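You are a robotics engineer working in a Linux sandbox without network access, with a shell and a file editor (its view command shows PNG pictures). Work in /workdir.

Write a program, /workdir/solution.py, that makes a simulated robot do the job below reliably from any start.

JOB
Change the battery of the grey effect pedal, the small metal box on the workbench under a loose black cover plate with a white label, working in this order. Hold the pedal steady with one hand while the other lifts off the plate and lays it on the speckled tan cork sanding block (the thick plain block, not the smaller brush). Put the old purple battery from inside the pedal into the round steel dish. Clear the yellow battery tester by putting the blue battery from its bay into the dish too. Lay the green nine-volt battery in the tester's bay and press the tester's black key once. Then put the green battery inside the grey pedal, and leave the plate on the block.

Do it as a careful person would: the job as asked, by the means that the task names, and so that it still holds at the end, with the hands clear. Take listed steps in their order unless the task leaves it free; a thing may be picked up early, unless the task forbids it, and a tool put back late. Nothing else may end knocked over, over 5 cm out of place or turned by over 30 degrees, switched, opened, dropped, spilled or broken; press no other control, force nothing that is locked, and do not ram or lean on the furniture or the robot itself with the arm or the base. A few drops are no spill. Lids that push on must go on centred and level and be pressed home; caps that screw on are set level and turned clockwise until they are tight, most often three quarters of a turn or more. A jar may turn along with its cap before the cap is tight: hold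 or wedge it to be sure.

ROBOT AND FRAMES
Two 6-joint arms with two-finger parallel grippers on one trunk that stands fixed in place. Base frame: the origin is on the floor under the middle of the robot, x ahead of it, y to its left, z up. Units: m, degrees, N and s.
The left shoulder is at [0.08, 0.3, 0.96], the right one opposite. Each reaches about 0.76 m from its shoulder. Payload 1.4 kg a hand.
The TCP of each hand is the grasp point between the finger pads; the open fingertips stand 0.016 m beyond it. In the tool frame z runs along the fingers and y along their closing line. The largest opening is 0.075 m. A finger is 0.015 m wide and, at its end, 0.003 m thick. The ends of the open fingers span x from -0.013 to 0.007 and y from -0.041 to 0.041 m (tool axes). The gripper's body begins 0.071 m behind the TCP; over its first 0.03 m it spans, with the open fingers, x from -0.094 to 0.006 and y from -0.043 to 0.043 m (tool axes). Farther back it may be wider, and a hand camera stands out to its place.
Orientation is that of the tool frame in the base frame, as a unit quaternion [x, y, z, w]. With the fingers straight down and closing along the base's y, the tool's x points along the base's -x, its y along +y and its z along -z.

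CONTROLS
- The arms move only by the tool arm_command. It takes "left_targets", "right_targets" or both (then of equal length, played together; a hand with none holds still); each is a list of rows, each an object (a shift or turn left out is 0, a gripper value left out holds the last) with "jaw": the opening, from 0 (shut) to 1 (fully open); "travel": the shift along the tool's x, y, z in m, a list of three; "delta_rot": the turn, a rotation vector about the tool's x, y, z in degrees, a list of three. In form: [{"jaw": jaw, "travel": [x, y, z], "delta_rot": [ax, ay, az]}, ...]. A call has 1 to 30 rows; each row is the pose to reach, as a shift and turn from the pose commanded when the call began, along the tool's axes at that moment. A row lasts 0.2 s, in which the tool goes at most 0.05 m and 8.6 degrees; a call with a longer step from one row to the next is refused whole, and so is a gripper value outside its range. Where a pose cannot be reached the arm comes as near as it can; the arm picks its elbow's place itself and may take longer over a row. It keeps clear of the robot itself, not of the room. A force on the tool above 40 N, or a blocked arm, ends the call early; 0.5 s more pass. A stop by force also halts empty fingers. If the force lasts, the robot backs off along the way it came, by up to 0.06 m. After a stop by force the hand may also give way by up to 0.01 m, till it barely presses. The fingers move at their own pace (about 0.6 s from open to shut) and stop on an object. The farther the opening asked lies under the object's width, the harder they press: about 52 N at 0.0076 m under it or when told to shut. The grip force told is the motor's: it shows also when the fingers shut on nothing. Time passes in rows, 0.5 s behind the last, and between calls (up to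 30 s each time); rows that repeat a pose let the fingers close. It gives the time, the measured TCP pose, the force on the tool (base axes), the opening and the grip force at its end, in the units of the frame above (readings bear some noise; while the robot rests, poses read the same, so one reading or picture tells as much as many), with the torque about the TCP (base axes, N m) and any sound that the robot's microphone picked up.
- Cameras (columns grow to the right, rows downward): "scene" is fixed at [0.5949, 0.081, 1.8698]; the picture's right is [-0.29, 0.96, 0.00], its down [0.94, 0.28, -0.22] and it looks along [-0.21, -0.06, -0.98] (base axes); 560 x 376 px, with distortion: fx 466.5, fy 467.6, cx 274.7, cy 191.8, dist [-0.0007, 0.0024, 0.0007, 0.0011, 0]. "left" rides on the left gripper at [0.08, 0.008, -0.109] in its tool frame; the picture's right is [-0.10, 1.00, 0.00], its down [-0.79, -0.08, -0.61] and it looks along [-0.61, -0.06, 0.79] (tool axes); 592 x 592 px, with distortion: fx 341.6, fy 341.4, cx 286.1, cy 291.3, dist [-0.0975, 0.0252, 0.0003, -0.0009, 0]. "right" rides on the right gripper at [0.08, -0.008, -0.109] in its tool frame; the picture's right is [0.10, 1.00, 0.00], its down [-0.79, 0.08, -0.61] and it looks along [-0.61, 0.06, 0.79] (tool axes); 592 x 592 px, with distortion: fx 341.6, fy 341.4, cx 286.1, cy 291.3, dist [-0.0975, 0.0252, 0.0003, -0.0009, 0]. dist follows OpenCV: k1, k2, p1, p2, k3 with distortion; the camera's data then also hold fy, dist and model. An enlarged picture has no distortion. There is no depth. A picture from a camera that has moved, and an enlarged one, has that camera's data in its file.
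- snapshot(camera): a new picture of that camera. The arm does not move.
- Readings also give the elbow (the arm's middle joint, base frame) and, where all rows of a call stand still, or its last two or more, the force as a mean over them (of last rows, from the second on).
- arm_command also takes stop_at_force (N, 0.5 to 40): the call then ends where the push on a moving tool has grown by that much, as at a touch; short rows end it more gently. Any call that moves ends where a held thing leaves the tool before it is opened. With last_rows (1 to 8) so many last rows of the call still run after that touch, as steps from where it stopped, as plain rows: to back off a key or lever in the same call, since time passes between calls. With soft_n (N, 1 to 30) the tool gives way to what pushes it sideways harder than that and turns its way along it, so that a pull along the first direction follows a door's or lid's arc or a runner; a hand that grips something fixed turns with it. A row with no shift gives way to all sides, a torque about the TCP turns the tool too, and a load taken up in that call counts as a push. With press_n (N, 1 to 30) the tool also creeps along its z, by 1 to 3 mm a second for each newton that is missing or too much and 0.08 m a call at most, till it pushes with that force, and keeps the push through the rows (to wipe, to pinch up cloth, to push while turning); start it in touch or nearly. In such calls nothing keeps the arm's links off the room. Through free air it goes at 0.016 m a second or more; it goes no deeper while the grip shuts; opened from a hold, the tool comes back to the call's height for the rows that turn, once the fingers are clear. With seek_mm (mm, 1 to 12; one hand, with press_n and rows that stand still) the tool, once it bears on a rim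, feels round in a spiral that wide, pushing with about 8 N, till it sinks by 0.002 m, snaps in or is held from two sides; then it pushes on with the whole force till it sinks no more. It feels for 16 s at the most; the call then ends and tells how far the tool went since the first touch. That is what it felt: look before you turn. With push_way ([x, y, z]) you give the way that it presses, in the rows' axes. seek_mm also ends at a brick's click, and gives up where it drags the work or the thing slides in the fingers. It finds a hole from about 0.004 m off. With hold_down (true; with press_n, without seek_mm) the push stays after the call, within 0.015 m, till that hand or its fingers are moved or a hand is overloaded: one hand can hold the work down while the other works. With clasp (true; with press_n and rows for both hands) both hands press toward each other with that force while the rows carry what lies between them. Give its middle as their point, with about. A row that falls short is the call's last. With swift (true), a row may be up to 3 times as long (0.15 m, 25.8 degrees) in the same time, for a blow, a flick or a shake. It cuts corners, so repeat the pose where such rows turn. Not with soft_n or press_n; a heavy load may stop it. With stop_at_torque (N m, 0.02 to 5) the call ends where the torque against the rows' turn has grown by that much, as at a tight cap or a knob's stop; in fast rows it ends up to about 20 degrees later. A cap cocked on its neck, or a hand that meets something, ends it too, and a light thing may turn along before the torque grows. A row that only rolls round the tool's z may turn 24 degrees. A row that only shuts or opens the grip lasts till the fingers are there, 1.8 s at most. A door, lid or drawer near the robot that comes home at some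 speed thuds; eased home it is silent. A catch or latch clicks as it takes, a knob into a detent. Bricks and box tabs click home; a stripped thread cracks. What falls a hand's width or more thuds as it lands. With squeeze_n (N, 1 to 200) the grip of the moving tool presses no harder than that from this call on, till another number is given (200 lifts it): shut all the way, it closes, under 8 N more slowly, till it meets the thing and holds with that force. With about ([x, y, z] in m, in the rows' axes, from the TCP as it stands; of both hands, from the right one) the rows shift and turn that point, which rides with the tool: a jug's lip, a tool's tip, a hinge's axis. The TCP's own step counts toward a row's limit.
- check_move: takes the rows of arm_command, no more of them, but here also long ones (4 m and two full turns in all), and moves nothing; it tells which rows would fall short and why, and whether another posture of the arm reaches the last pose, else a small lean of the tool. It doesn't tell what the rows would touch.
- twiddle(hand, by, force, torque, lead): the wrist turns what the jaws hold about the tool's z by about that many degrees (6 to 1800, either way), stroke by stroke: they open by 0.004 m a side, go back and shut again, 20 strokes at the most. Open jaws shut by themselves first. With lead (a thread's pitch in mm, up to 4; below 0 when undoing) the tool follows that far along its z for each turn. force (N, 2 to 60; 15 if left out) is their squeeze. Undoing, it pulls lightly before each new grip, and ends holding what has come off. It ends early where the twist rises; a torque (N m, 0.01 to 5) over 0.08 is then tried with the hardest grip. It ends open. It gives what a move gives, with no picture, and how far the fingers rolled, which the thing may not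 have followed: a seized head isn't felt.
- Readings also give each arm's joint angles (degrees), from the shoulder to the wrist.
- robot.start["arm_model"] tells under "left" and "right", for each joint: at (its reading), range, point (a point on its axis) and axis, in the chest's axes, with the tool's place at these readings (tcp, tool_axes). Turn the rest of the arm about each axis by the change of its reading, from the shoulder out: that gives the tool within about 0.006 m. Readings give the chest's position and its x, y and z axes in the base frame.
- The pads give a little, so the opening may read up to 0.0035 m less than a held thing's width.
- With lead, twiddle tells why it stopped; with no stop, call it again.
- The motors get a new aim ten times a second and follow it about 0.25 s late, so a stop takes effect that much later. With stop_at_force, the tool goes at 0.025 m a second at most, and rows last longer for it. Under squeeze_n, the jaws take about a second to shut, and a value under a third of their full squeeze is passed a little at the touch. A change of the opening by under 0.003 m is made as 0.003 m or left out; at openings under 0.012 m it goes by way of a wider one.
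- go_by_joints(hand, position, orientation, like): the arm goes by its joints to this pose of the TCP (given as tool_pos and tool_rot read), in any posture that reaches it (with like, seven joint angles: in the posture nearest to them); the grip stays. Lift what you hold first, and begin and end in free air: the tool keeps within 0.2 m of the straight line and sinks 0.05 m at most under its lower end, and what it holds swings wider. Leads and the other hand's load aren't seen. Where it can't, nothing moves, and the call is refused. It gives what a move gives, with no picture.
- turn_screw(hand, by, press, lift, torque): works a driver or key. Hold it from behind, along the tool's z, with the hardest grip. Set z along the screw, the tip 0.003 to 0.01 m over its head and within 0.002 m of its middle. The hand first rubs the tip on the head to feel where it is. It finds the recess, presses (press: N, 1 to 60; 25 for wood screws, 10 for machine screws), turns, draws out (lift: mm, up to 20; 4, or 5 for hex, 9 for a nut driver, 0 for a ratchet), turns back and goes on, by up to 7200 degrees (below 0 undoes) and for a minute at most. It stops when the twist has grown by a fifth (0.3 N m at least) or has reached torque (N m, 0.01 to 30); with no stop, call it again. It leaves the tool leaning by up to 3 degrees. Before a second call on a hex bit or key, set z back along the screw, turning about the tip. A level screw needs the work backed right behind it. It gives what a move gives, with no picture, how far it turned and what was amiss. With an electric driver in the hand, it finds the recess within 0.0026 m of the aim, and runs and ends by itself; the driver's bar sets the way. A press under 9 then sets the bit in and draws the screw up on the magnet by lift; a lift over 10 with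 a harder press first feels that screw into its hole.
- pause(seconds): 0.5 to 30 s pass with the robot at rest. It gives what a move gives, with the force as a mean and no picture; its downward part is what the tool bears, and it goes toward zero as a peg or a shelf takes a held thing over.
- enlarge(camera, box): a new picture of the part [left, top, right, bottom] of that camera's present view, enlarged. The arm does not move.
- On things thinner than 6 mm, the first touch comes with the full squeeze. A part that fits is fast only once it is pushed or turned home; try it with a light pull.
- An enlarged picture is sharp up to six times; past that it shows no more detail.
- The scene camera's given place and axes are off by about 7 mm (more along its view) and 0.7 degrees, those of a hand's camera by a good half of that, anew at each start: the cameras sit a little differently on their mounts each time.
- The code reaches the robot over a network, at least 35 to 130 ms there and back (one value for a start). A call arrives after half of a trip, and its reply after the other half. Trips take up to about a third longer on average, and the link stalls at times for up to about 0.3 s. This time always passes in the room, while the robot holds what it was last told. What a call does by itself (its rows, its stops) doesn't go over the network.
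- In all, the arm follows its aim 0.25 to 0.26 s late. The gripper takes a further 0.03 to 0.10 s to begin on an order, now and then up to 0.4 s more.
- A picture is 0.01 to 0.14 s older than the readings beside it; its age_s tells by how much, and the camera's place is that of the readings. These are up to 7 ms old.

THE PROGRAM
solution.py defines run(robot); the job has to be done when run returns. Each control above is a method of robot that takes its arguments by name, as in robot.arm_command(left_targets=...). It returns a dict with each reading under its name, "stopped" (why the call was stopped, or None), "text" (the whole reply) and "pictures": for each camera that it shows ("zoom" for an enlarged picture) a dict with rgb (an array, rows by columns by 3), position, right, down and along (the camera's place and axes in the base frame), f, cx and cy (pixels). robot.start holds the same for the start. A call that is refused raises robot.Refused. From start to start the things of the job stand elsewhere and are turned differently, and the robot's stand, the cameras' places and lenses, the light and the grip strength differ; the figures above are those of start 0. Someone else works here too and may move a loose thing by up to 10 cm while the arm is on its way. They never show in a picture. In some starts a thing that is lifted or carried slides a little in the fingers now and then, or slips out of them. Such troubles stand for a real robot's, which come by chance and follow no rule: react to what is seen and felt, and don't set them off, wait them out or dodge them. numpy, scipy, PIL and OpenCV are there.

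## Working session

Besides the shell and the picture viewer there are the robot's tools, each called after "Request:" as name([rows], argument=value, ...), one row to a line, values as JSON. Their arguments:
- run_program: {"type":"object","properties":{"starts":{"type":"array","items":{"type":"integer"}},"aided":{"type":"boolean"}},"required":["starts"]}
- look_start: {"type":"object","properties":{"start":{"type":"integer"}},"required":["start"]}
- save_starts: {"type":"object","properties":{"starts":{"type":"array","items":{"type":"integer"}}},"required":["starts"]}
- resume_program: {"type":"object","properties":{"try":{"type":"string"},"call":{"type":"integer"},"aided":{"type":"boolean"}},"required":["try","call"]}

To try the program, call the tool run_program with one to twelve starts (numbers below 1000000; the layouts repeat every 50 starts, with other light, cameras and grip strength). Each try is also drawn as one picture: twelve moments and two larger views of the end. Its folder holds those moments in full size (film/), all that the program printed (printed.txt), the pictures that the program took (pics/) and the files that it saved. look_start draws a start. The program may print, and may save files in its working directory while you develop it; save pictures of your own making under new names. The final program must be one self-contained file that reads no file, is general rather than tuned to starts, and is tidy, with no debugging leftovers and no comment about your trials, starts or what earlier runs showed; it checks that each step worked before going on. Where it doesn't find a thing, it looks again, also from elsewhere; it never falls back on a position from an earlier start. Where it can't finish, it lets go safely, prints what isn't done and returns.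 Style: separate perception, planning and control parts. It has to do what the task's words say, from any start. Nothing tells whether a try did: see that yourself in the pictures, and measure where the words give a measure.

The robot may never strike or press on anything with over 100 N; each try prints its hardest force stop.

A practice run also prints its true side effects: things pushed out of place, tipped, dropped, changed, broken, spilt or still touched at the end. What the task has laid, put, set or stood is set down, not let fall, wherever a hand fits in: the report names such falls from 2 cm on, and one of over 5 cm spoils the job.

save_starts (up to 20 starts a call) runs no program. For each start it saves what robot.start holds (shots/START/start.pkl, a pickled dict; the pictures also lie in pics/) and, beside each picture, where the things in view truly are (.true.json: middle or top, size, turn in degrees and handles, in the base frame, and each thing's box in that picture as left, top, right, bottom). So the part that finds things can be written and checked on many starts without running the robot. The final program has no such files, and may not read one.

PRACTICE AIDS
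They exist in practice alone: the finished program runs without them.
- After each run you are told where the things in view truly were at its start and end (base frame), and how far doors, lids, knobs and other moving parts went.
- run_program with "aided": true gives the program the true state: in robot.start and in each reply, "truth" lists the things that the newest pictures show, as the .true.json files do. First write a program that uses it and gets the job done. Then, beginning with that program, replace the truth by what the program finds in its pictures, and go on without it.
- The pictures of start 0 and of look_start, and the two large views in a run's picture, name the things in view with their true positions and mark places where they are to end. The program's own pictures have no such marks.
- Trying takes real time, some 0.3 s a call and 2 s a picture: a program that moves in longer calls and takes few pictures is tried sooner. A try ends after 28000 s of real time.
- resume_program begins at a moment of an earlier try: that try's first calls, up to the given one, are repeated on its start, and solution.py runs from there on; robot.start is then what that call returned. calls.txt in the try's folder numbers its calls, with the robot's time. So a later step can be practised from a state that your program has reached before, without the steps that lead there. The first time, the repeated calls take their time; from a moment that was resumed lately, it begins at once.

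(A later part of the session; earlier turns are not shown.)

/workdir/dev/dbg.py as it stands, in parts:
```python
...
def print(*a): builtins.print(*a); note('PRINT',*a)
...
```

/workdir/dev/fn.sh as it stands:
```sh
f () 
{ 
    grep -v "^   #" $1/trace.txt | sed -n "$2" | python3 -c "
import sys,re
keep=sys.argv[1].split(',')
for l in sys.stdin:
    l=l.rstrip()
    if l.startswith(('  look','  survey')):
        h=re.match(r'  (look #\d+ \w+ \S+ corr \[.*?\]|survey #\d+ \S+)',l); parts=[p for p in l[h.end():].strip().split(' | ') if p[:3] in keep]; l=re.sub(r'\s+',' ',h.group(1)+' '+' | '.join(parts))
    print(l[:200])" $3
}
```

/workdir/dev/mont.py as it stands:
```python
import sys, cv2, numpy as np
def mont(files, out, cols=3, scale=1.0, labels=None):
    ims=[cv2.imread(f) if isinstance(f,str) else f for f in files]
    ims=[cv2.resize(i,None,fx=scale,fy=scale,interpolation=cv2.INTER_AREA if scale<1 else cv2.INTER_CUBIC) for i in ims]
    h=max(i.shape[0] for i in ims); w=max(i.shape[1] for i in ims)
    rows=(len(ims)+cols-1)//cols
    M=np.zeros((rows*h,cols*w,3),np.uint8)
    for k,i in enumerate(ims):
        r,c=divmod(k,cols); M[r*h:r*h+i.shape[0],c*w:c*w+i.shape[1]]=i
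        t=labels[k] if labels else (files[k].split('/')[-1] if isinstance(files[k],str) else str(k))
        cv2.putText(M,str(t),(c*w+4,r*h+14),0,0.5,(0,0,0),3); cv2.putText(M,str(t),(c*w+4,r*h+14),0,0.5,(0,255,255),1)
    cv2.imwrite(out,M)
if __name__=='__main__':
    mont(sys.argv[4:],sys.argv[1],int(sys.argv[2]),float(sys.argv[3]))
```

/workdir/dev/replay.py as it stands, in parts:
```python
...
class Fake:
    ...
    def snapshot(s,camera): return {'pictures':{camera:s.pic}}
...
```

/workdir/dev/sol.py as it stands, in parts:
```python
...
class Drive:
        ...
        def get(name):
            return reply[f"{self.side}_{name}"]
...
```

```bash
cd /workdir/runs; . ../dev/fn.sh; f 017_start7 '1,70p' pla,ped; ls 017_start7 | head -80 | tr '\n' ' '
```

```text
survey #5 8.1s pla 0.33/206 e[0.5 1. 0.5]0 | ped 0.23/235 e[ 0.3 1.4 -0. ]1
  mount left True [  72.1    9.2 -107. ] 0.8337517511010117
look #8 left 0.6s corr [-2.8 -3.8 3.7 -1.2 -1.7 -0.5] pla 0.86/204 e[0.1 0.2 0.5]0 | ped 0.97/147 e[ 0.8 -0.4 0. ]1
  mount right True [  79.6   -4.4 -111.4] 0.944430292754113
look #12 right 0.7s corr [ 0.7 4.8 3. 1.1 -2. 0.8] pla 0.85/206 e[0.4 0.1 0.5]0 | ped 0.96/129 e[ 0.6 0.6 -0. ]1
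MOVE plate
INSPECT plate
look #14 right 2.1s corr [-1.7 0.6 -0.3 -0.3 0.2 0. ] pla 0.29/164 e[0.7 0.4 0.5]0 | ped 0.79/137 e[ 1. 0.4 -0. ]1
INSPECT pedal
look #16 right 2.0s corr [-0.2 0.6 -0.3 -0.1 -0.1 -0. ] pla 0.87/204 e[0.7 0.4 0.5]0 | ped 0.11/178 e[ 1.2 0.2 -0. ]1
 approach right pedal cost 1.17 at [530.9 -32.6 933.5] yaw 91 pitch 55 roll 0 open 18
look #19 right 0.5s corr [-1.5 -0.2 -1.8 -0.3 0.5 0.2] pla 0.73/189 e[ 1.9 -1.1 0.5]-0 | ped 0.86/131 e[0.5 2.3 0. ]1
look #21 right 0.3s corr [ 0.7 -2.2 -0.4 -0.1 0. 0.1] pla? 0.39/24 e[ 1.9 -1.1 0.5]-0 | ped 0.88/120 e[0. 4. 0.]1
  steer miss [ 1.7  3.5  2.3 -0.1] angle 0.4
look #24 right 0.3s corr [-0.3 -0.2 -0.3 -0.1 0. 0. ] ped 0.85/94 e[0.3 4.1 0. ]1
  steer miss [-0.   0.7  2.1 -0.3] angle 1.8
  lowered; off by [-1.7 -0.1 -2. ] () {'slack': 0.0025}
 approach left plate cost 3.30 at [400.1 -15.  939.2] yaw -0 pitch 25 roll 0 open 75
look #28 left 0.8s corr [ 0.5 0.2 -2.1 0.1 0.7 0.1] pla 0.86/206 e[ 0.7 -0.3 0.5]0 | ped 0.92/122 e[ 2. -0.8 0. ]1
look #30 left 0.7s corr [ 0.3 0.7 -0.1 0. 0.1 0.1] pla 0.86/205 e[ 0.7 -0.2 0.5]0 | ped 0.91/106 e[ 2. -1.1 0. ]2
  steer miss [-1.7  1.4  3.8  0.4] angle 0.8
look #35 left 0.7s corr [ 0.1 -0.2 0.2 0. -0. 0. ] pla 0.85/206 e[ 0.7 -0.3 0.5]0 | ped 0.88/117 e[ 2. -1. 0.]1
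  steer miss [ 1.6 -1.6  2.4  0. ] angle 0.3
look #37 left 0.6s corr [-0.1 -0.1 -0.2 0. -0. 0. ] pla 0.86/206 e[ 0.8 -0.3 0.5]0 | ped 0.89/112 e[ 2. -1.1 0. ]1
  steer miss [-0.1  0.5  2.8 -0.2] angle 0.4
  lowered; off by [ 2.5 -1.3  3.7] (0.0, np.float64(0.003000000001862957)) {}
PRINT Trying again: the left hand missed the plate.
MOVE plate
INSPECT plate
look #47 right 2.3s corr [ 1.6 0.5 1.4 0.2 0.2 -0.2] pla? 0.19/206 e[ 73.8 -55.3 48.5]-28 | ped 0.81/137 e[0.6 0.1 0. ]1
survey #49 2.3s pla 0.33/206 e[ 4.8 -10.8 48.5]-2 | ped 0.91/129 e[0.6 0.1 0. ]1
look #51 left 1.9s corr [-0.6 -2.4 0.3 -0.2 -0.4 -0.1] pla? 0.19/204 e[ 4.8 -10.8 48.5]-2 | ped 0.97/209 e[0.7 0.1 0. ]1
look #53 left 2.1s corr [-0.3 -0. 0.8 0.2 0.1 0.1] pla? 0.45/206 e[ 4.8 -10.8 48.5]-2 | ped 0.96/209 e[0.7 0. 0. ]1
look #55 left 2.5s corr [-0.1 -0.4 -0.4 0.1 0. -0.1] pla? 0.21/184 e[ 4.8 -10.8 48.5]-2 | ped 0.98/185 e[ 0.6 -0.1 0. ]1
look #57 left 2.3s corr [-1.3 1.3 1.6 -0.1 -0.1 -0.3] pla? 0.23/161 e[ 4.8 -10.8 48.5]-2 | ped 0.95/161 e[0.7 0. 0. ]1
look #60 right 2.0s corr [ 0.2 -0.6 1.1 0.3 -0.3 0. ] pla? 0.27/163 e[ 4.8 -10.8 48.5]-2 | ped 0.92/231 e[0.7 0.2 0. ]1
look #63 left 1.3s corr [-0.3 3.1 0.3 0.2 -0. 0.1] pla? 0.16/206 e[ 4.8 -10.8 48.5]-2 | ped 0.97/17 e[0.5 0.2 0. ]1
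look #66 right 2.4s corr [ 0.4 0.6 -0.5 0.1 0.2 -0.2] pla? 0.43/155 e[ 4.8 -10.8 48.5]-2 | ped 0.94/103 e[0.4 0.2 0. ]1
look #69 left 1.8s corr [ 0.9 -1. 1.3 -0.3 -0.1 0. ] pla? 0.21/160 e[ 4.8 -10.8 48.5]-2
look #72 right 2.6s corr [ 1.5 -1.1 0.9 -0. 0.2 -0.1] pla? 0.27/79 e[ 4.8 -10.8 48.5]-2 | ped 0.90/74 e[0.1 0.6 0. ]1
look #75 left 2.4s corr [ 0.6 -0.5 -3.2 0.4 0.2 0. ] pla? 0.15/181 e[ 4.8 -10.8 48.5]-2 | ped 0.97/202 e[ 0.6 -0.3 0. ]1
look #78 right 2.1s corr [-2.2 1.7 -0.5 -0.5 -0.2 -0.2] pla? 0.17/206 e[ 4.8 -10.8 48.5]-2 | ped 0.88/170 e[0.8 0.8 0. ]0
look #81 left 1.4s corr [-0.8 1.3 0.2 -0.2 -0.3 -0.1] pla? 0.21/90 e[ 4.8 -10.8 48.5]-2
look #84 right 1.9s corr [-1.8 -1.5 2.1 0.2 -0.3 0.1] pla? 0.13/206 e[ 4.8 -10.8 48.5]-2
look #87 left 2.7s corr [ 0.6 -0.1 -0.2 0.1 0.2 0. ] pla? 0.11/206 e[ 4.8 -10.8 48.5]-2 | ped 0.96/73 e[0.6 0.4 0. ]0
look #90 right 2.9s corr [-0.1 1.3 -0.6 -0.4 -0. -0.2] pla? 0.21/144 e[ 4.8 -10.8 48.5]-2 | ped 0.94/98 e[0.7 0.8 0. ]1
look #93 left 3.5s corr [-0.2 -0.2 0.4 -0.2 -0.2 -0.2] pla? 0.27/124 e[ 4.8 -10.8 48.5]-2 | ped 0.94/117 e[0.6 0.9 0. ]0
look #96 right 3.9s corr [ 2.4 -2.2 -1.9 0.6 0.1 0.1] pla? 0.19/144 e[ 4.8 -10.8 48.5]-2 | ped 0.81/171 e[0.9 0.9 0. ]0
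look #99 left 2.9s corr [-0.7 -0.4 0.8 0.1 0.1 0.1] pla? 0.41/125 e[ 4.8 -10.8 48.5]-2
look #102 right 3.9s corr [-1.1 1.1 0.6 -0.1 0.1 -0.1] pla? 0.23/206 e[ 4.8 -10.8 48.5]-2 | ped 0.75/238 e[0.7 0.8 0. ]0
look #105 left 2.8s corr [ 0.2 -0.3 -0.1 0.1 -0.2 0.1] pla? 0.18/206 e[ 4.8 -10.8 48.5]-2
look #108 right 3.2s corr [-0. 0.8 0.6 -0.1 0.2 0.5] pla? 0.15/145 e[ 4.8 -10.8 48.5]-2
look #111 left 4.0s corr [ 0.7 0.7 -1. -0.1 0.2 -0.1] pla? 0.20/143 e[ 4.8 -10.8 48.5]-2 | ped 0.97/199 e[ 0.7 -0. 0. ]0
look #114 right 3.3s corr [ 0.7 -1.2 -1.4 -0.1 -0.2 -0.4] pla? 0.24/184 e[ 4.8 -10.8 48.5]-2 | ped 0.84/238 e[1.1 0.8 0. ]0
look #117 left 2.6s corr [-0.7 0.5 0.2 -0.1 -0.2 -0.1] pla? 0.23/92 e[ 4.8 -10.8 48.5]-2
look #120 right 2.7s corr [-1.4 2.7 1.8 0.1 0.4 0.1] pla? 0.26/206 e[ 4.8 -10.8 48.5]-2
look #123 left 2.7s corr [-0.7 -0.8 0.4 0.2 0.2 0.1] pla? 0.17/161 e[ 4.8 -10.8 48.5]-2 | ped 0.96/77 e[0.8 0.2 0. ]0
look #126 right 3.3s corr [ 0.3 -2. -1.2 -0.1 -0.3 -0.2] pla? 0.28/206 e[ 4.8 -10.8 48.5]-2 | ped 0.82/172 e[0.5 0.1 0. ]1
PRINT Stopping: the plate cannot be found.
PRINT Not done: hold the pedal and lay its plate on the block; put the purple battery into the dish; put the blue battery into the dish; test the green battery; put the green battery into the pedal; c
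TRUTH ped [470. -20. 904.] yaw 0.0 tilt 0; pla [371.  41. 881.] yaw 28.0 tilt 0; blo [398. 261. 895.] yaw 146.0 tilt 0; pur [498. -22. 904.] yaw -90.0 tilt 0; dis [550. 150. 901.] yaw -90.0 tilt 0; bl
calls.txt film film.png looks.pkl pics printed.txt solution.py trace.txt v005_scene.jpg v008_left.jpg v012_right.jpg v014_right.jpg v016_right.jpg v019_right.jpg v021_right.jpg v024_right.jpg v028_left.jpg v030_left.jpg v035_left.jpg v037_left.jpg v047_right.jpg v049_scene.jpg v051_left.jpg v053_left.jpg v055_left.jpg v057_left.jpg v060_right.jpg v063_left.jpg v066_right.jpg v069_left.jpg v072_right.jpg v075_left.jpg v078_right.jpg v081_left.jpg v084_right.jpg v087_left.jpg v090_right.jpg v093_left.jpg v096_right.jpg v099_left.jpg v102_right.jpg v105_left.jpg v108_right.jpg v111_left.jpg v114_right.jpg v117_left.jpg v120_right.jpg v123_left.jpg v126_right.jpg 
```

```bash
cd /workdir/runs/017_start7; sed -n '/look #37/,/look #47/p' trace.txt | cut -c1-220; python3 ../../dev/mont.py ../../view/a.png 3 0.55 v037_left.jpg v047_right.jpg v049_scene.jpg v051_left.jpg v053_left.jpg v060_right.jpg; ls film
```

```text
  look #37 left 0.6s corr [-0.1 -0.1 -0.2  0.  -0.   0. ] pla 0.86/206 e[ 0.8 -0.3  0.5]0 | ped 0.89/112 e[ 2.  -1.1  0. ]1 | tes 0.93/70 e[1.3 1.7 0. ]0 | dis 0.93/64 e[-1.6  1.2 -0. ] | blu 0.81/36 e[1.5 5.1 4.6]178
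  steer miss [-0.1  0.5  2.8 -0.2] angle 0.4
   #38 t=63 left rows=4  [402.1 -11.7 944.3] w=74.9 g=0 F= [ 1.5 -2.1  5. ]
   #39 t=65 left rows=4  [402.7 -11.2 941.2] w=74.9 g=0 F= [ 1.4 -1.8  4.9]
  lowered; off by [ 2.5 -1.3  3.7] (0.0, np.float64(0.003000000001862957)) {}
   #40 t=66 left rows=1 jaw=0.0 [399.2  -9.1 941.7] w=0.0 g=40 F= [-2.1  0.9  3.6]
   #41 t=68 left rows=1 jaw=74.9 [398.8  -9.1 941.9] w=74.9 g=0 F= [-0.1 -0.5 -0.2]
PRINT Trying again: the left hand missed the plate.
   #42 t=69 left rows=3  [399.2 -10.8 951.4] w=74.9 g=0 F= [-3.7  4.4 -1.6]
MOVE plate
   #43 t=70 right rows=1 jaw=18.0 [531.4 -31.4 930.7] w=17.6 g=0 F= [ 1.4 -0.2  0. ]
   #44 t=71 right rows=3  [530.4 -31.4 948.4] w=17.6 g=0 F= [-6.2 -1.  -1.7]
INSPECT plate
   #45 t=76 left rows=20  [ 269.6  340.4 1060.9] w=74.9 g=0 F= [ 1.4 -1.8 -0.8]
   #46 t=80 right rows=18  [ 422.7  -30.  1032.2] w=17.6 g=0 F= [-0.4 -0.2 -0.9]
  look #47 right 2.3s corr [ 1.6  0.5  1.4  0.2  0.2 -0.2] pla? 0.19/206 e[ 73.8 -55.3  48.5]-28 | ped 0.81/137 e[0.6 0.1 0. ]1 | tes 0.89/132 e[2.1 1.9 0. ]0 | blo 0.74/60 e[-1.7  0.7  0. ]0 | dis 0.81/139 e[-2.   0.4 -
00_0s.png
01_20s.png
02_41s.png
03_59s.png
04_76s.png
05_92s.png
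06_122s.png
07_146s.png
08_176s.png
09_215s.png
10_270s.png
11_318s.png
```

View /workdir/view/a.png

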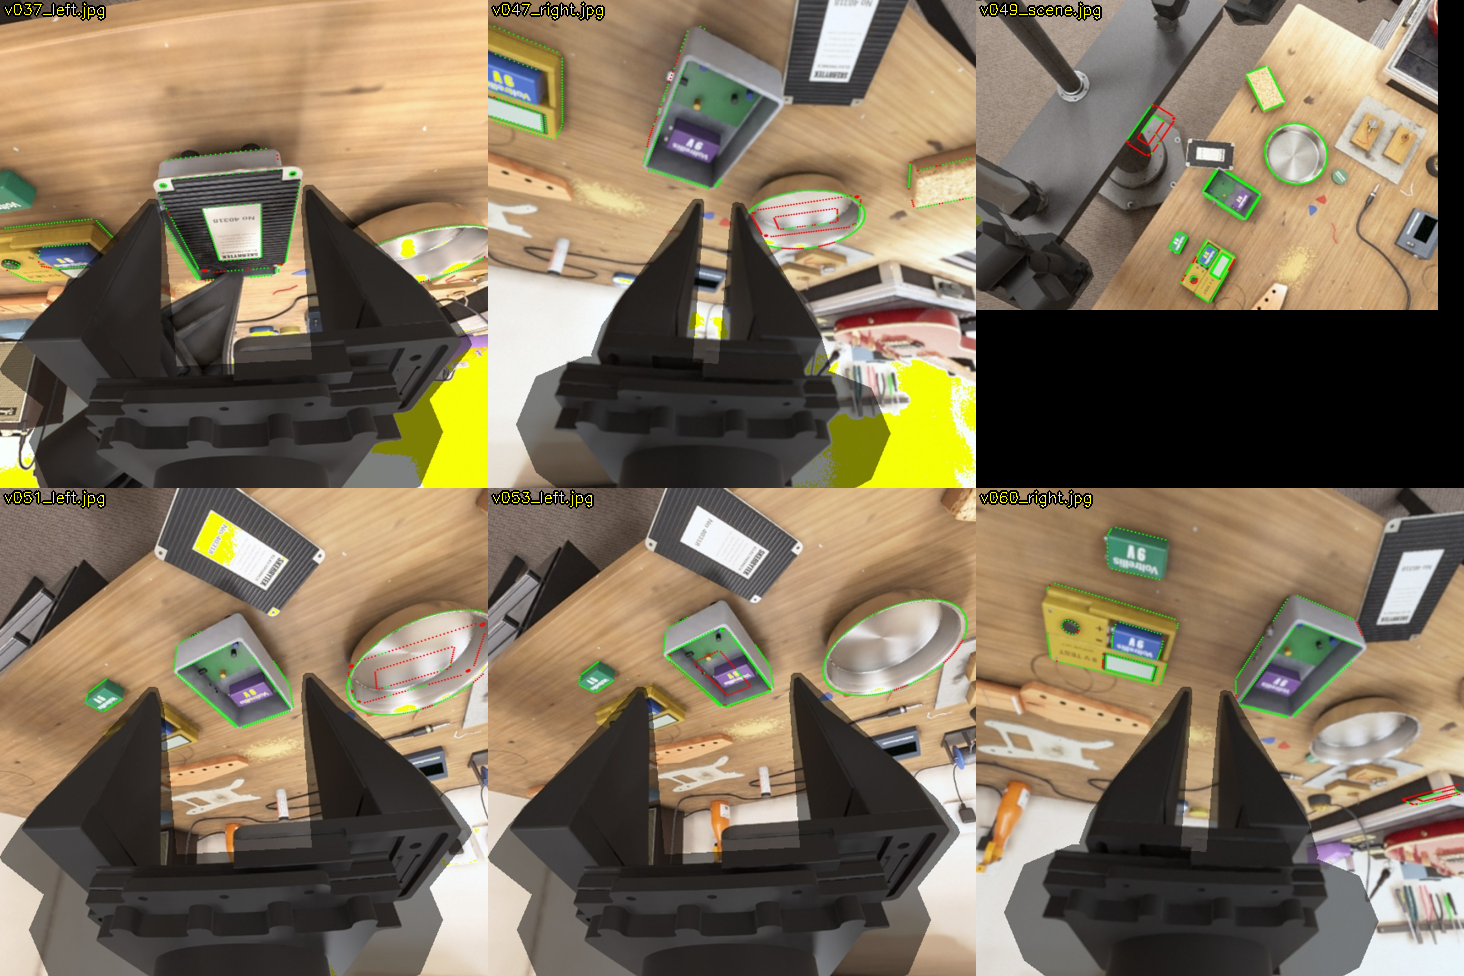

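```bash
cd /workdir/runs; . ../dev/fn.sh; tail -1 016_start7/trace.txt | cut -c1-600; f 016_start7 '/approach left plate/,/approach left block/p' pla,ped; echo; f 017_start12 '/MOVE plate/,/MOVE purple/p' pla,ped | head -70
```

```text
TRUTH ped [470. -20. 904.] yaw 0.0 tilt 0; pla [380. 272. 911.] yaw -34.0 tilt 0; blo [399. 260. 895.] yaw 146.0 tilt 0; pur [551. 124. 902.] yaw -1.0 tilt 0; dis [550. 150. 901.] yaw -90.0 tilt 0; blu [532. 167. 902.] yaw -150.0 tilt 0; gre [502. -19. 904.] yaw -91.0 tilt 0; tes [ 520. -200.  893.] yaw -90.0 tilt 0;
 approach left plate cost 3.30 at [399.  -15.5 939.2] yaw 0 pitch 25 roll 0 open 75
look #29 left 4.3s corr [-0.1 -1.2 -1.7 0.1 0.7 -0.1] pla 0.88/198 e[-0.7 -0.6 0.5]-0 | ped 0.91/126 e[ 0.2 -1.1 0. ]1
look #31 left 1.0s corr [-0.4 -0.6 -0.6 0. 0.1 -0.1] pla 0.87/201 e[-0.6 -0.5 0.5]0 | ped 0.87/121 e[ 0.3 -1.1 0. ]1
  steer miss [2.5 0.5 3.9 0.2] angle 0.6
look #36 left 0.6s corr [-0.1 0.2 -0.2 0. 0. 0. ] pla 0.88/206 e[-0.6 -0.5 0.5]-0 | ped 0.90/106 e[ 0.3 -1.5 0. ]1
  steer miss [-0.9  0.9  3.8 -0.2] angle 1.0
look #41 left 0.6s corr [-0.1 -0.3 0.3 -0. -0. 0. ] pla 0.88/206 e[-0.5 -0.4 0.5]-0 | ped 0.90/108 e[ 0.4 -1.4 0. ]1
  steer miss [-0.3  0.3  3.5 -0.2] angle 0.7
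  lowered; off by [-0.8 -0.1  2.6] (0.0, np.float64(0.0030000000048019024)) {}
look #46 left 0.8s corr [ 0.5 -0.4 -0. -0. -0. 0.1] pla* 0.89/186 e[ 0.1 -0.8 -0.1]-0 | ped 0.96/37 e[ 0.2 -1.1 0. ]1
     grip [-37.4  -0.3  31.6]  yaw 0 pitch 25 roll 1 load tilt [-0.7  0.6]
 approach left block cost 0.04 at [357.2 286.9 924.2] yaw -33 pitch 25 roll 0 open 75

MOVE plate
INSPECT plate
look #15 left 0.7s corr [ 1.1 1.1 -0.8 0.4 0.2 0. ] pla 0.83/206 e[ 2.5 -7.6 0.5]-0 | ped 0.98/127 e[ 3.2 -8.1 0. ]1
INSPECT pedal
look #18 right 0.9s corr [-2.7 0.3 -0.7 -0.3 0.6 0.1] pla 0.90/206 e[ 2.6 -7.2 0.5]-0 | ped 0.92/131 e[ 3.5 -7.2 0. ]0
 approach right pedal cost 1.69 at [533.1   1.  933.5] yaw 90 pitch 55 roll 0 open 18
look #21 right 0.6s corr [-2.7 -2. -0.5 0.1 -0.7 0.2] pla 0.71/192 e[ 3.7 -8.5 0.5]-1 | ped 0.84/137 e[ 2.7 -5.1 0. ]0
look #23 right 2.0s corr [ 0.2 -0.9 -0.4 -0.1 0. -0. ] pla 0.80/66 e[ 4.1 -9.6 0.5]-0 | ped 0.00/8 e[ 2.1 -3.5 0. ]1
  steer miss [ 1.7  2.9 -2.5  0.4] angle 0.6
look #28 right 1.2s corr [0. 0. 0. 0. 0. 0.] ped? 0.59/83 e[ 2.1 -3.5 0. ]1
  steer miss [-4.8  3.  10.1  0.1] angle 2.1
look #33 right 1.0s corr [-1. -0.4 -2.1 0. -0.1 -0. ] ped 0.77/83 e[ 2.6 -3.3 0. ]1
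  steer miss [-1.6  0.5 10.  -0. ] angle 0.5
look #39 right 1.0s corr [-2.8 -1.2 -1.7 0.1 0.1 0.1] ped 0.60/64 e[ 3.9 -2.7 0. ]0
  steer miss [-5.4  2.4 10.8 -0.2] angle 1.6
PRINT Trying again: the right arm does not reach there.
MOVE plate
INSPECT plate
look #43 left 0.7s corr [ 0.4 0.5 -0.3 0. 0.1 -0.1] pla 0.84/206 e[ 3. -7.2 0.5]-0 | ped 0.98/127 e[ 3.6 -7.7 0. ]1
INSPECT pedal
look #46 right 0.8s corr [ 6.4 2.9 4.3 -0.2 0.3 -0.2] pla 0.92/191 e[ 2.7 -6.9 0.5]-0 | ped 0.93/126 e[ 3.6 -7. 0. ]0
 approach right pedal cost 2.33 at [532.1   1.1 934.3] yaw 80 pitch 50 roll 0 open 22
look #49 right 1.7s corr [-1.4 0.1 1.3 -0.2 -0.4 0.1] pla 0.74/179 e[ 3.2 -8.4 0.5]-1 | ped 0.01/24 e[ 3.4 -5.1 0. ]0
look #51 right 0.5s corr [-0. 0.9 -0.1 0. -0.1 -0.1] pla 0.72/176 e[ 3.4 -9.5 0.5]-0 | ped 0.81/121 e[ 3.4 -4.3 0. ]0
  steer miss [-0.2 -0.3  2.9  0.2] angle 0.4
  lowered; off by [ 0.6  1.  -2.5] () {'slack': 0.0025}
 approach left plate cost 3.29 at [405.6  26.8 939.2] yaw -0 pitch 25 roll 0 open 75
look #56 left 1.8s corr [ 1.6 -0.2 0. 0. 0.2 -0. ] pla 0.88/191 e[ 3.2 -7.4 0.5]-0 | ped 0.85/111 e[ 4.4 -7.2 0. ]0
PRINT Trying again: the plate is not where it was.
survey #58 2.4s pla 0.75/206 e[ 3.2 -7.4 0.5]-0 | ped 0.95/108 e[ 4.4 -7.2 0. ]0
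MOVE plate
INSPECT plate
look #63 left 0.7s corr [-1.5 -1.3 0.4 0. 0. 0.2] pla 0.92/206 e[ 2.9 -7.8 0.5]0 | ped 0.97/98 e[ 3.2 -8. 0. ]0
INSPECT pedal
look #66 right 0.9s corr [ 1.4 -1.3 -0.8 0.1 0.5 0. ] pla 0.91/206 e[ 2.8 -7. 0.5]-0 | ped 0.96/132 e[ 3.4 -6.7 0. ]0
 approach right pedal cost 1.00 at [532.2  -0.  934.3] yaw 80 pitch 50 roll 0 open 18
look #69 right 0.6s corr [-1.4 0.7 1.3 -0.3 -0.3 0.2] pla 0.78/191 e[ 3.5 -8.1 0.5]-0 | ped 0.84/114 e[ 3.3 -4.8 0. ]0
look #71 right 0.6s corr [-0.1 0.3 -0.3 -0.1 -0.1 -0. ] pla 0.72/190 e[ 3.6 -8.8 0.5]-0 | ped 0.83/108 e[ 3.2 -3.9 0. ]0
  steer miss [-0.3  1.4 -0.2 -0.1] angle 0.2
  lowered; off by [0.8 0.8 2.4] () {'slack': 0.0025}
 approach left plate cost 3.73 at [399.2  45.9 938.9] yaw -9 pitch 10 roll 0 open 75
look #75 left 0.8s corr [ 0.8 0.2 0.8 -0.1 -0.1 -0. ] pla 0.87/206 e[ 3.1 -8. 0.5]0 | ped 0.93/87 e[ 3. -8. 0.]0
look #77 left 1.0s corr [ 0.3 -0.1 -0.1 -0. 0. 0.1] pla 0.84/206 e[ 3.1 -8. 0.5]0 | ped 0.94/91 e[ 3. -8.1 0. ]0
  steer miss [-1.2  1.6  1.2  0. ] angle 0.3
look #82 left 1.1s corr [-0.1 0.2 0.1 0.1 -0. -0.1] pla 0.85/206 e[ 3.2 -8. 0.5]0 | ped 0.93/87 e[ 3. -9.1 0. ]0
  steer miss [-0.1 -0.6 -0.2  0.2] angle 0.4
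  lowered; off by [ 0.5 -0.7 -0.7] (0.0, np.float64(0.003000000016917359)) {}
look #86 left 0.8s corr [-0. -0.4 -0.4 0. 0. -0.1] pla* 0.87/189 e[ 3.2 -8.4 0. ]0 | ped 0.96/32 e[ 3.1 -8.8 0. ]-0
     grip [-52.5   0.1  18. ]  yaw -9 pitch 10 roll -0 load tilt [-0.1 -0.8]
 approach left block cost 0.05 at [366.1 134.7 920.1] yaw 53 pitch 10 roll 0 open 75
look #88 left 0.6s corr [-1.8 -2.4 -0.1 0.1 0.1 -0.1] pla* 0.86/188 e[ 2. -9.4 -0.2]-0 | ped 0.99/121 e[ 3. -8.6 0. ]-0
     grip [-52.3   0.2  18.1]  yaw 53 pitch 11 roll -3 load tilt [ 0.6 -2.6]
look #90 left 1.5s corr [-0.3 0.1 1.3 0. -0.1 0.1] pla* 0.85/189 e[ 1.7 -9.4 0.7]0 | ped 0.98/82 e[ 2.8 -8.7 0. ]-0
     grip [-52.4   0.2  18.2]  yaw 53 pitch 10 roll 0 load tilt [-0.  1.]
  steer miss [ 0.2  1.2  0.5 -0.4] angle 0.4
  lowered; off by [ 1.  -0.3 -1.1] () {'push': 0.004, 'slack': 0.003}
INSPECT plate
look #98 left 1.0s corr [-0.5 -0.7 0.1 -0.5 -0. 0.1] pla 0.93/206 e[ 2.2 -8.5 0.7]0 | ped 0.98/151 e[ 3.1 -9. 0. ]-0
MOVE purple battery
```

```bash
cd /workdir/runs; for d in 016_* 017_*; do echo $d $(grep -A14 "approach .* plate" $d/trace.txt | grep -m1 "approach" | cut -c10-100) $(sed -n '/approach .* plate/,$p' $d/trace.txt | grep -m1 "lowered" | cut -c10-40)  $(sed -n '/approach .* plate/,$p' $d/trace.txt | grep -m1 "jaw=0.0" | grep -o "w=.*") $(grep -m1 "grip \[" $d/trace.txt | grep -o "load tilt.*"); done
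```

```text
016_start2 left plate cost 3.23 at [407.1 -23.7 939.3] yaw -1 pitch 20 roll 0 open 75 ; off by [-0.3 0.1 3. ] (0.0, w=0.0 [398.2 -16.2 942.5] w=71.1 g=39 F= [ 1.5 -1.6 2. ] load tilt [-0.7 0.2]
016_start3 left plate cost 5.02 at [445.1 41.4 938.4] yaw -1 pitch 40 roll 0 open 75 ; off by [-0. -0.6 1.7] (0.0, w=0.0 [439.5 32.2 934.3] w=71.0 g=36 F= [0.5 1.3 2.2] load tilt [-1. 1.3]
016_start4 left plate cost 6.71 at [441.9 -61. 937.3] yaw -2 pitch 50 roll 0 open 75 ; off by [-0.2 0.5 0.7] (0.0, w=0.0 [440.4 -53.9 929.6] w=71.1 g=38 F= [-1.7 3.3 0.8] load tilt [0.3 1.5]
016_start6 left plate cost 4.48 at [455. 42.8 939.2] yaw -2 pitch 25 roll 0 open 75 ; off by [0.8 0. 0.3] (0.0, np w=0.0 [442.8 44.6 935.6] w=71.0 g=39 F= [ 1.2 -1.6 2.8] load tilt [-1. 0.5]
016_start7 left plate cost 3.30 at [399. -15.5 939.2] yaw 0 pitch 25 roll 0 open 75 ; off by [-0.8 -0.1 2.6] (0.0, w=0.0 [401.2 -8.8 940.2] w=71.3 g=36 F= [-0.3 0.2 3.8] load tilt [-0.7 0.6]
016_start8 left plate cost 4.47 at [439.1 -21.6 937.9] yaw -1 pitch 45 roll 0 open 75 ; off by [ 5.5 -1.8 7.8] (0.0, w=0.0 [573.4 -56.7 942.1] w=8.8 g=11 F= [-0.2 -0.7 1.4] load tilt [-0.2 0.1]
017_start10 left plate cost 3.25 at [388.3 -19.8 939.2] yaw -1 pitch 25 roll 0 open 75 ; off by [0.2 0.4 4.1] (0.0, np w=0.0 [405.3 -8.1 940.9] w=71.0 g=57 F= [-2. 0.7 3.9] load tilt [-0.9 0.8]
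017_start11 left plate cost 3.92 at [435.6 40.1 938.8] yaw -1 pitch 35 roll 0 open 75 ; off by [-0.2 0.1 1.2] (0.0, w=0.0 [439. 40.4 935.1] w=71.0 g=55 F= [-1. 0.5 3.1] load tilt [-1. 0.8]
017_start12 left plate cost 3.29 at [405.6 26.8 939.2] yaw -0 pitch 25 roll 0 open 75 ; off by [0.8 0.8 2.4] () {'sla w=0.0 [536.8 6.6 920.5] w=2.8 g=13 F= [4.8 2. 0.8] load tilt [-0.1 -0.8]
017_start13 left plate cost 3.49 at [343.6 45.9 939.1] yaw -0 pitch 30 roll 0 open 75 ; off by [ 0.2 0.4 -0.6] (0.0, w=0.0 [349.5 44.8 936.2] w=71.1 g=60 F= [0. 0.3 1. ] load tilt [-1.4 1.1]
017_start14 left plate cost 3.86 at [440.7 -11.8 939.1] yaw -2 pitch 30 roll 0 open 75 ; off by [-0.2 -0.3 -0.8] (0.0, w=0.0 [436.9 -16.2 939.3] w=71.1 g=58 F= [ 2.5 -2.8 1.3] load tilt [-0.5 0.5]
017_start4 left plate cost 6.40 at [441.3 -61.3 938.8] yaw -1 pitch 35 roll 0 open 75 ; off by [-0.4 1.1 -2.2] (0.0, w=0.0 [442. -51. 930.2] w=70.9 g=57 F= [ 2.5 -5. 3.3] load tilt [-1. 1.]
017_start7 left plate cost 3.30 at [400.1 -15. 939.2] yaw -0 pitch 25 roll 0 open 75 ; off by [ 2.5 -1.3 3.7] (0.0, w=0.0 [399.2 -9.1 941.7] w=0.0 g=40 F= [-2.1 0.9 3.6]
017_start9 left plate cost 3.21 at [386.4 -4.1 939.3] yaw -2 pitch 20 roll 0 open 75 ; off by [-0.6 0.3 3.1] (0.0, w=0.0 [394.4 -26.2 949.1] w=71.0 g=55 F= [ 1.1 -2.7 5.9] load tilt [-0.6 0.4]
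```

```bash
cd /workdir; sed -n 34,44p runs/017_start7/calls.txt | cut -c1-150; cat > solution.py <<'E'
import cv2
def run(robot):
    for c in ("left","scene"):
        r=robot.snapshot(camera=c)
        cv2.imwrite(f"x_{c}.png",r["pictures"][c]["rgb"][:,:,::-1])
        print([(t['name'],t['centre'],t.get('yaw'),t.get('tilt')) for t in r.get("truth",[]) if 'plate' in t['name']])
E
```

```text
34 59.5 s arm_command
35 59.6 s snapshot
36 61.2 s arm_command
37 61.3 s snapshot
38 63.3 s arm_command
39 64.7 s arm_command
40 66.0 s arm_command
41 67.7 s arm_command
42 69.0 s arm_command
43 69.9 s arm_command
44 71.1 s arm_command
```

Request:
resume_program(try="runs/017_start7", call=39, aided=true)

```text
start 7: the program ran to its end; ended at 65 s after 2 calls; force stops 0; side effects: grey pedal is still touched; pedal base plate is still touched; picture: runs/018_start7/film.png
truly, at the start (base frame, m): grey effect pedal middle [0.47, -0.02, 0.904], turned 0.0 degrees; pedal base plate middle [0.445, -0.014, 0.929], turned 0.0 degrees; sanding block middle [0.398, 0.261, 0.895], turned 146.0 degrees; old nine-volt battery middle [0.498, -0.021, 0.904], turned -90.0 degrees; steel parts dish middle [0.55, 0.15, 0.901], turned -90.0 degrees; blue nine-volt battery middle [0.502, -0.175, 0.902], turned -90.0 degrees; green nine-volt battery middle [0.425, -0.187, 0.888], turned -85.0 degrees; tester bay top [0.502, -0.173, 0.894], turned -90.0 degrees; battery test key middle [0.502, -0.235, 0.909], slid to -0.0 (shut 0.0, open 0.002); battery tester middle [0.52, -0.2, 0.893], turned -90.0 degrees; grey pedal jack middle [0.446, -0.059, 0.902], turned to 0.0 degrees (shut 0.0, open 8.0); pot holding block middle [0.675, 0.305, 0.895], turned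 -90.0 degrees; red hookup wire middle [0.675, 0.288, 0.908], turned -90.0 degrees; desoldering wick middle [0.691, 0.164, 0.884], turned -20.0 degrees; volume pot middle [0.675, 0.32, 0.903], turned -90.0 degrees; red plectrum middle [0.664, 0.095, 0.881], turned -60.0 degrees
truly, at the end (base frame, m): grey effect pedal middle [0.469, -0.02, 0.904], turned 0.0 degrees; pedal base plate middle [0.436, -0.015, 0.95], turned -3.0 degrees; sanding block middle [0.398, 0.261, 0.895], turned 146.0 degrees; old nine-volt battery middle [0.498, -0.021, 0.904], turned -90.0 degrees; steel parts dish middle [0.55, 0.15, 0.901], turned -90.0 degrees; blue nine-volt battery middle [0.502, -0.175, 0.902], turned -90.0 degrees; green nine-volt battery middle [0.425, -0.187, 0.888], turned -85.0 degrees; tester bay top [0.502, -0.173, 0.894], turned -90.0 degrees; battery test key middle [0.502, -0.235, 0.909], slid to -0.0 (shut 0.0, open 0.002); grey pedal jack middle [0.445, -0.059, 0.902], turned to 0.0 degrees (shut 0.0, open 8.0); blue plectrum middle [0.66, 0.059, 0.881], turned 10.0 degrees; battery tester middle [0.52, -0.2, 0.893], turned -90.0 degrees; red plectrum middle [0.664, 0.095, 0.881], turned -60.0 degrees; wire offcut middle [0.732, 0.04, 0.882], turned -50.0 degrees; desoldering wick middle [0.691, 0.164, 0.884], turned -20.0 degrees; guitar lead plug middle [0.765, 0.156, 0.887], turned 1.0 degrees
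truly, parts that move: battery test key slides from 0 (shut) to 2 (open) mm: -0 at the start, -0 to -0 on the way, -0 at the end; grey pedal jack turns from 0 (shut) to 8 (open) degrees: 0 at the start, 0 to 0 on the way, 0 at the end; top bench drawer slides from 0 (shut) to 360 (open) mm: 0 at the start, 0 to 0 on the way, 0 at the end
[('pedal base plate', [0.436, -0.015, 0.95], -3.0, 28)]
[('pedal base plate', [0.436, -0.015, 0.95], -3.0, 28)]
```

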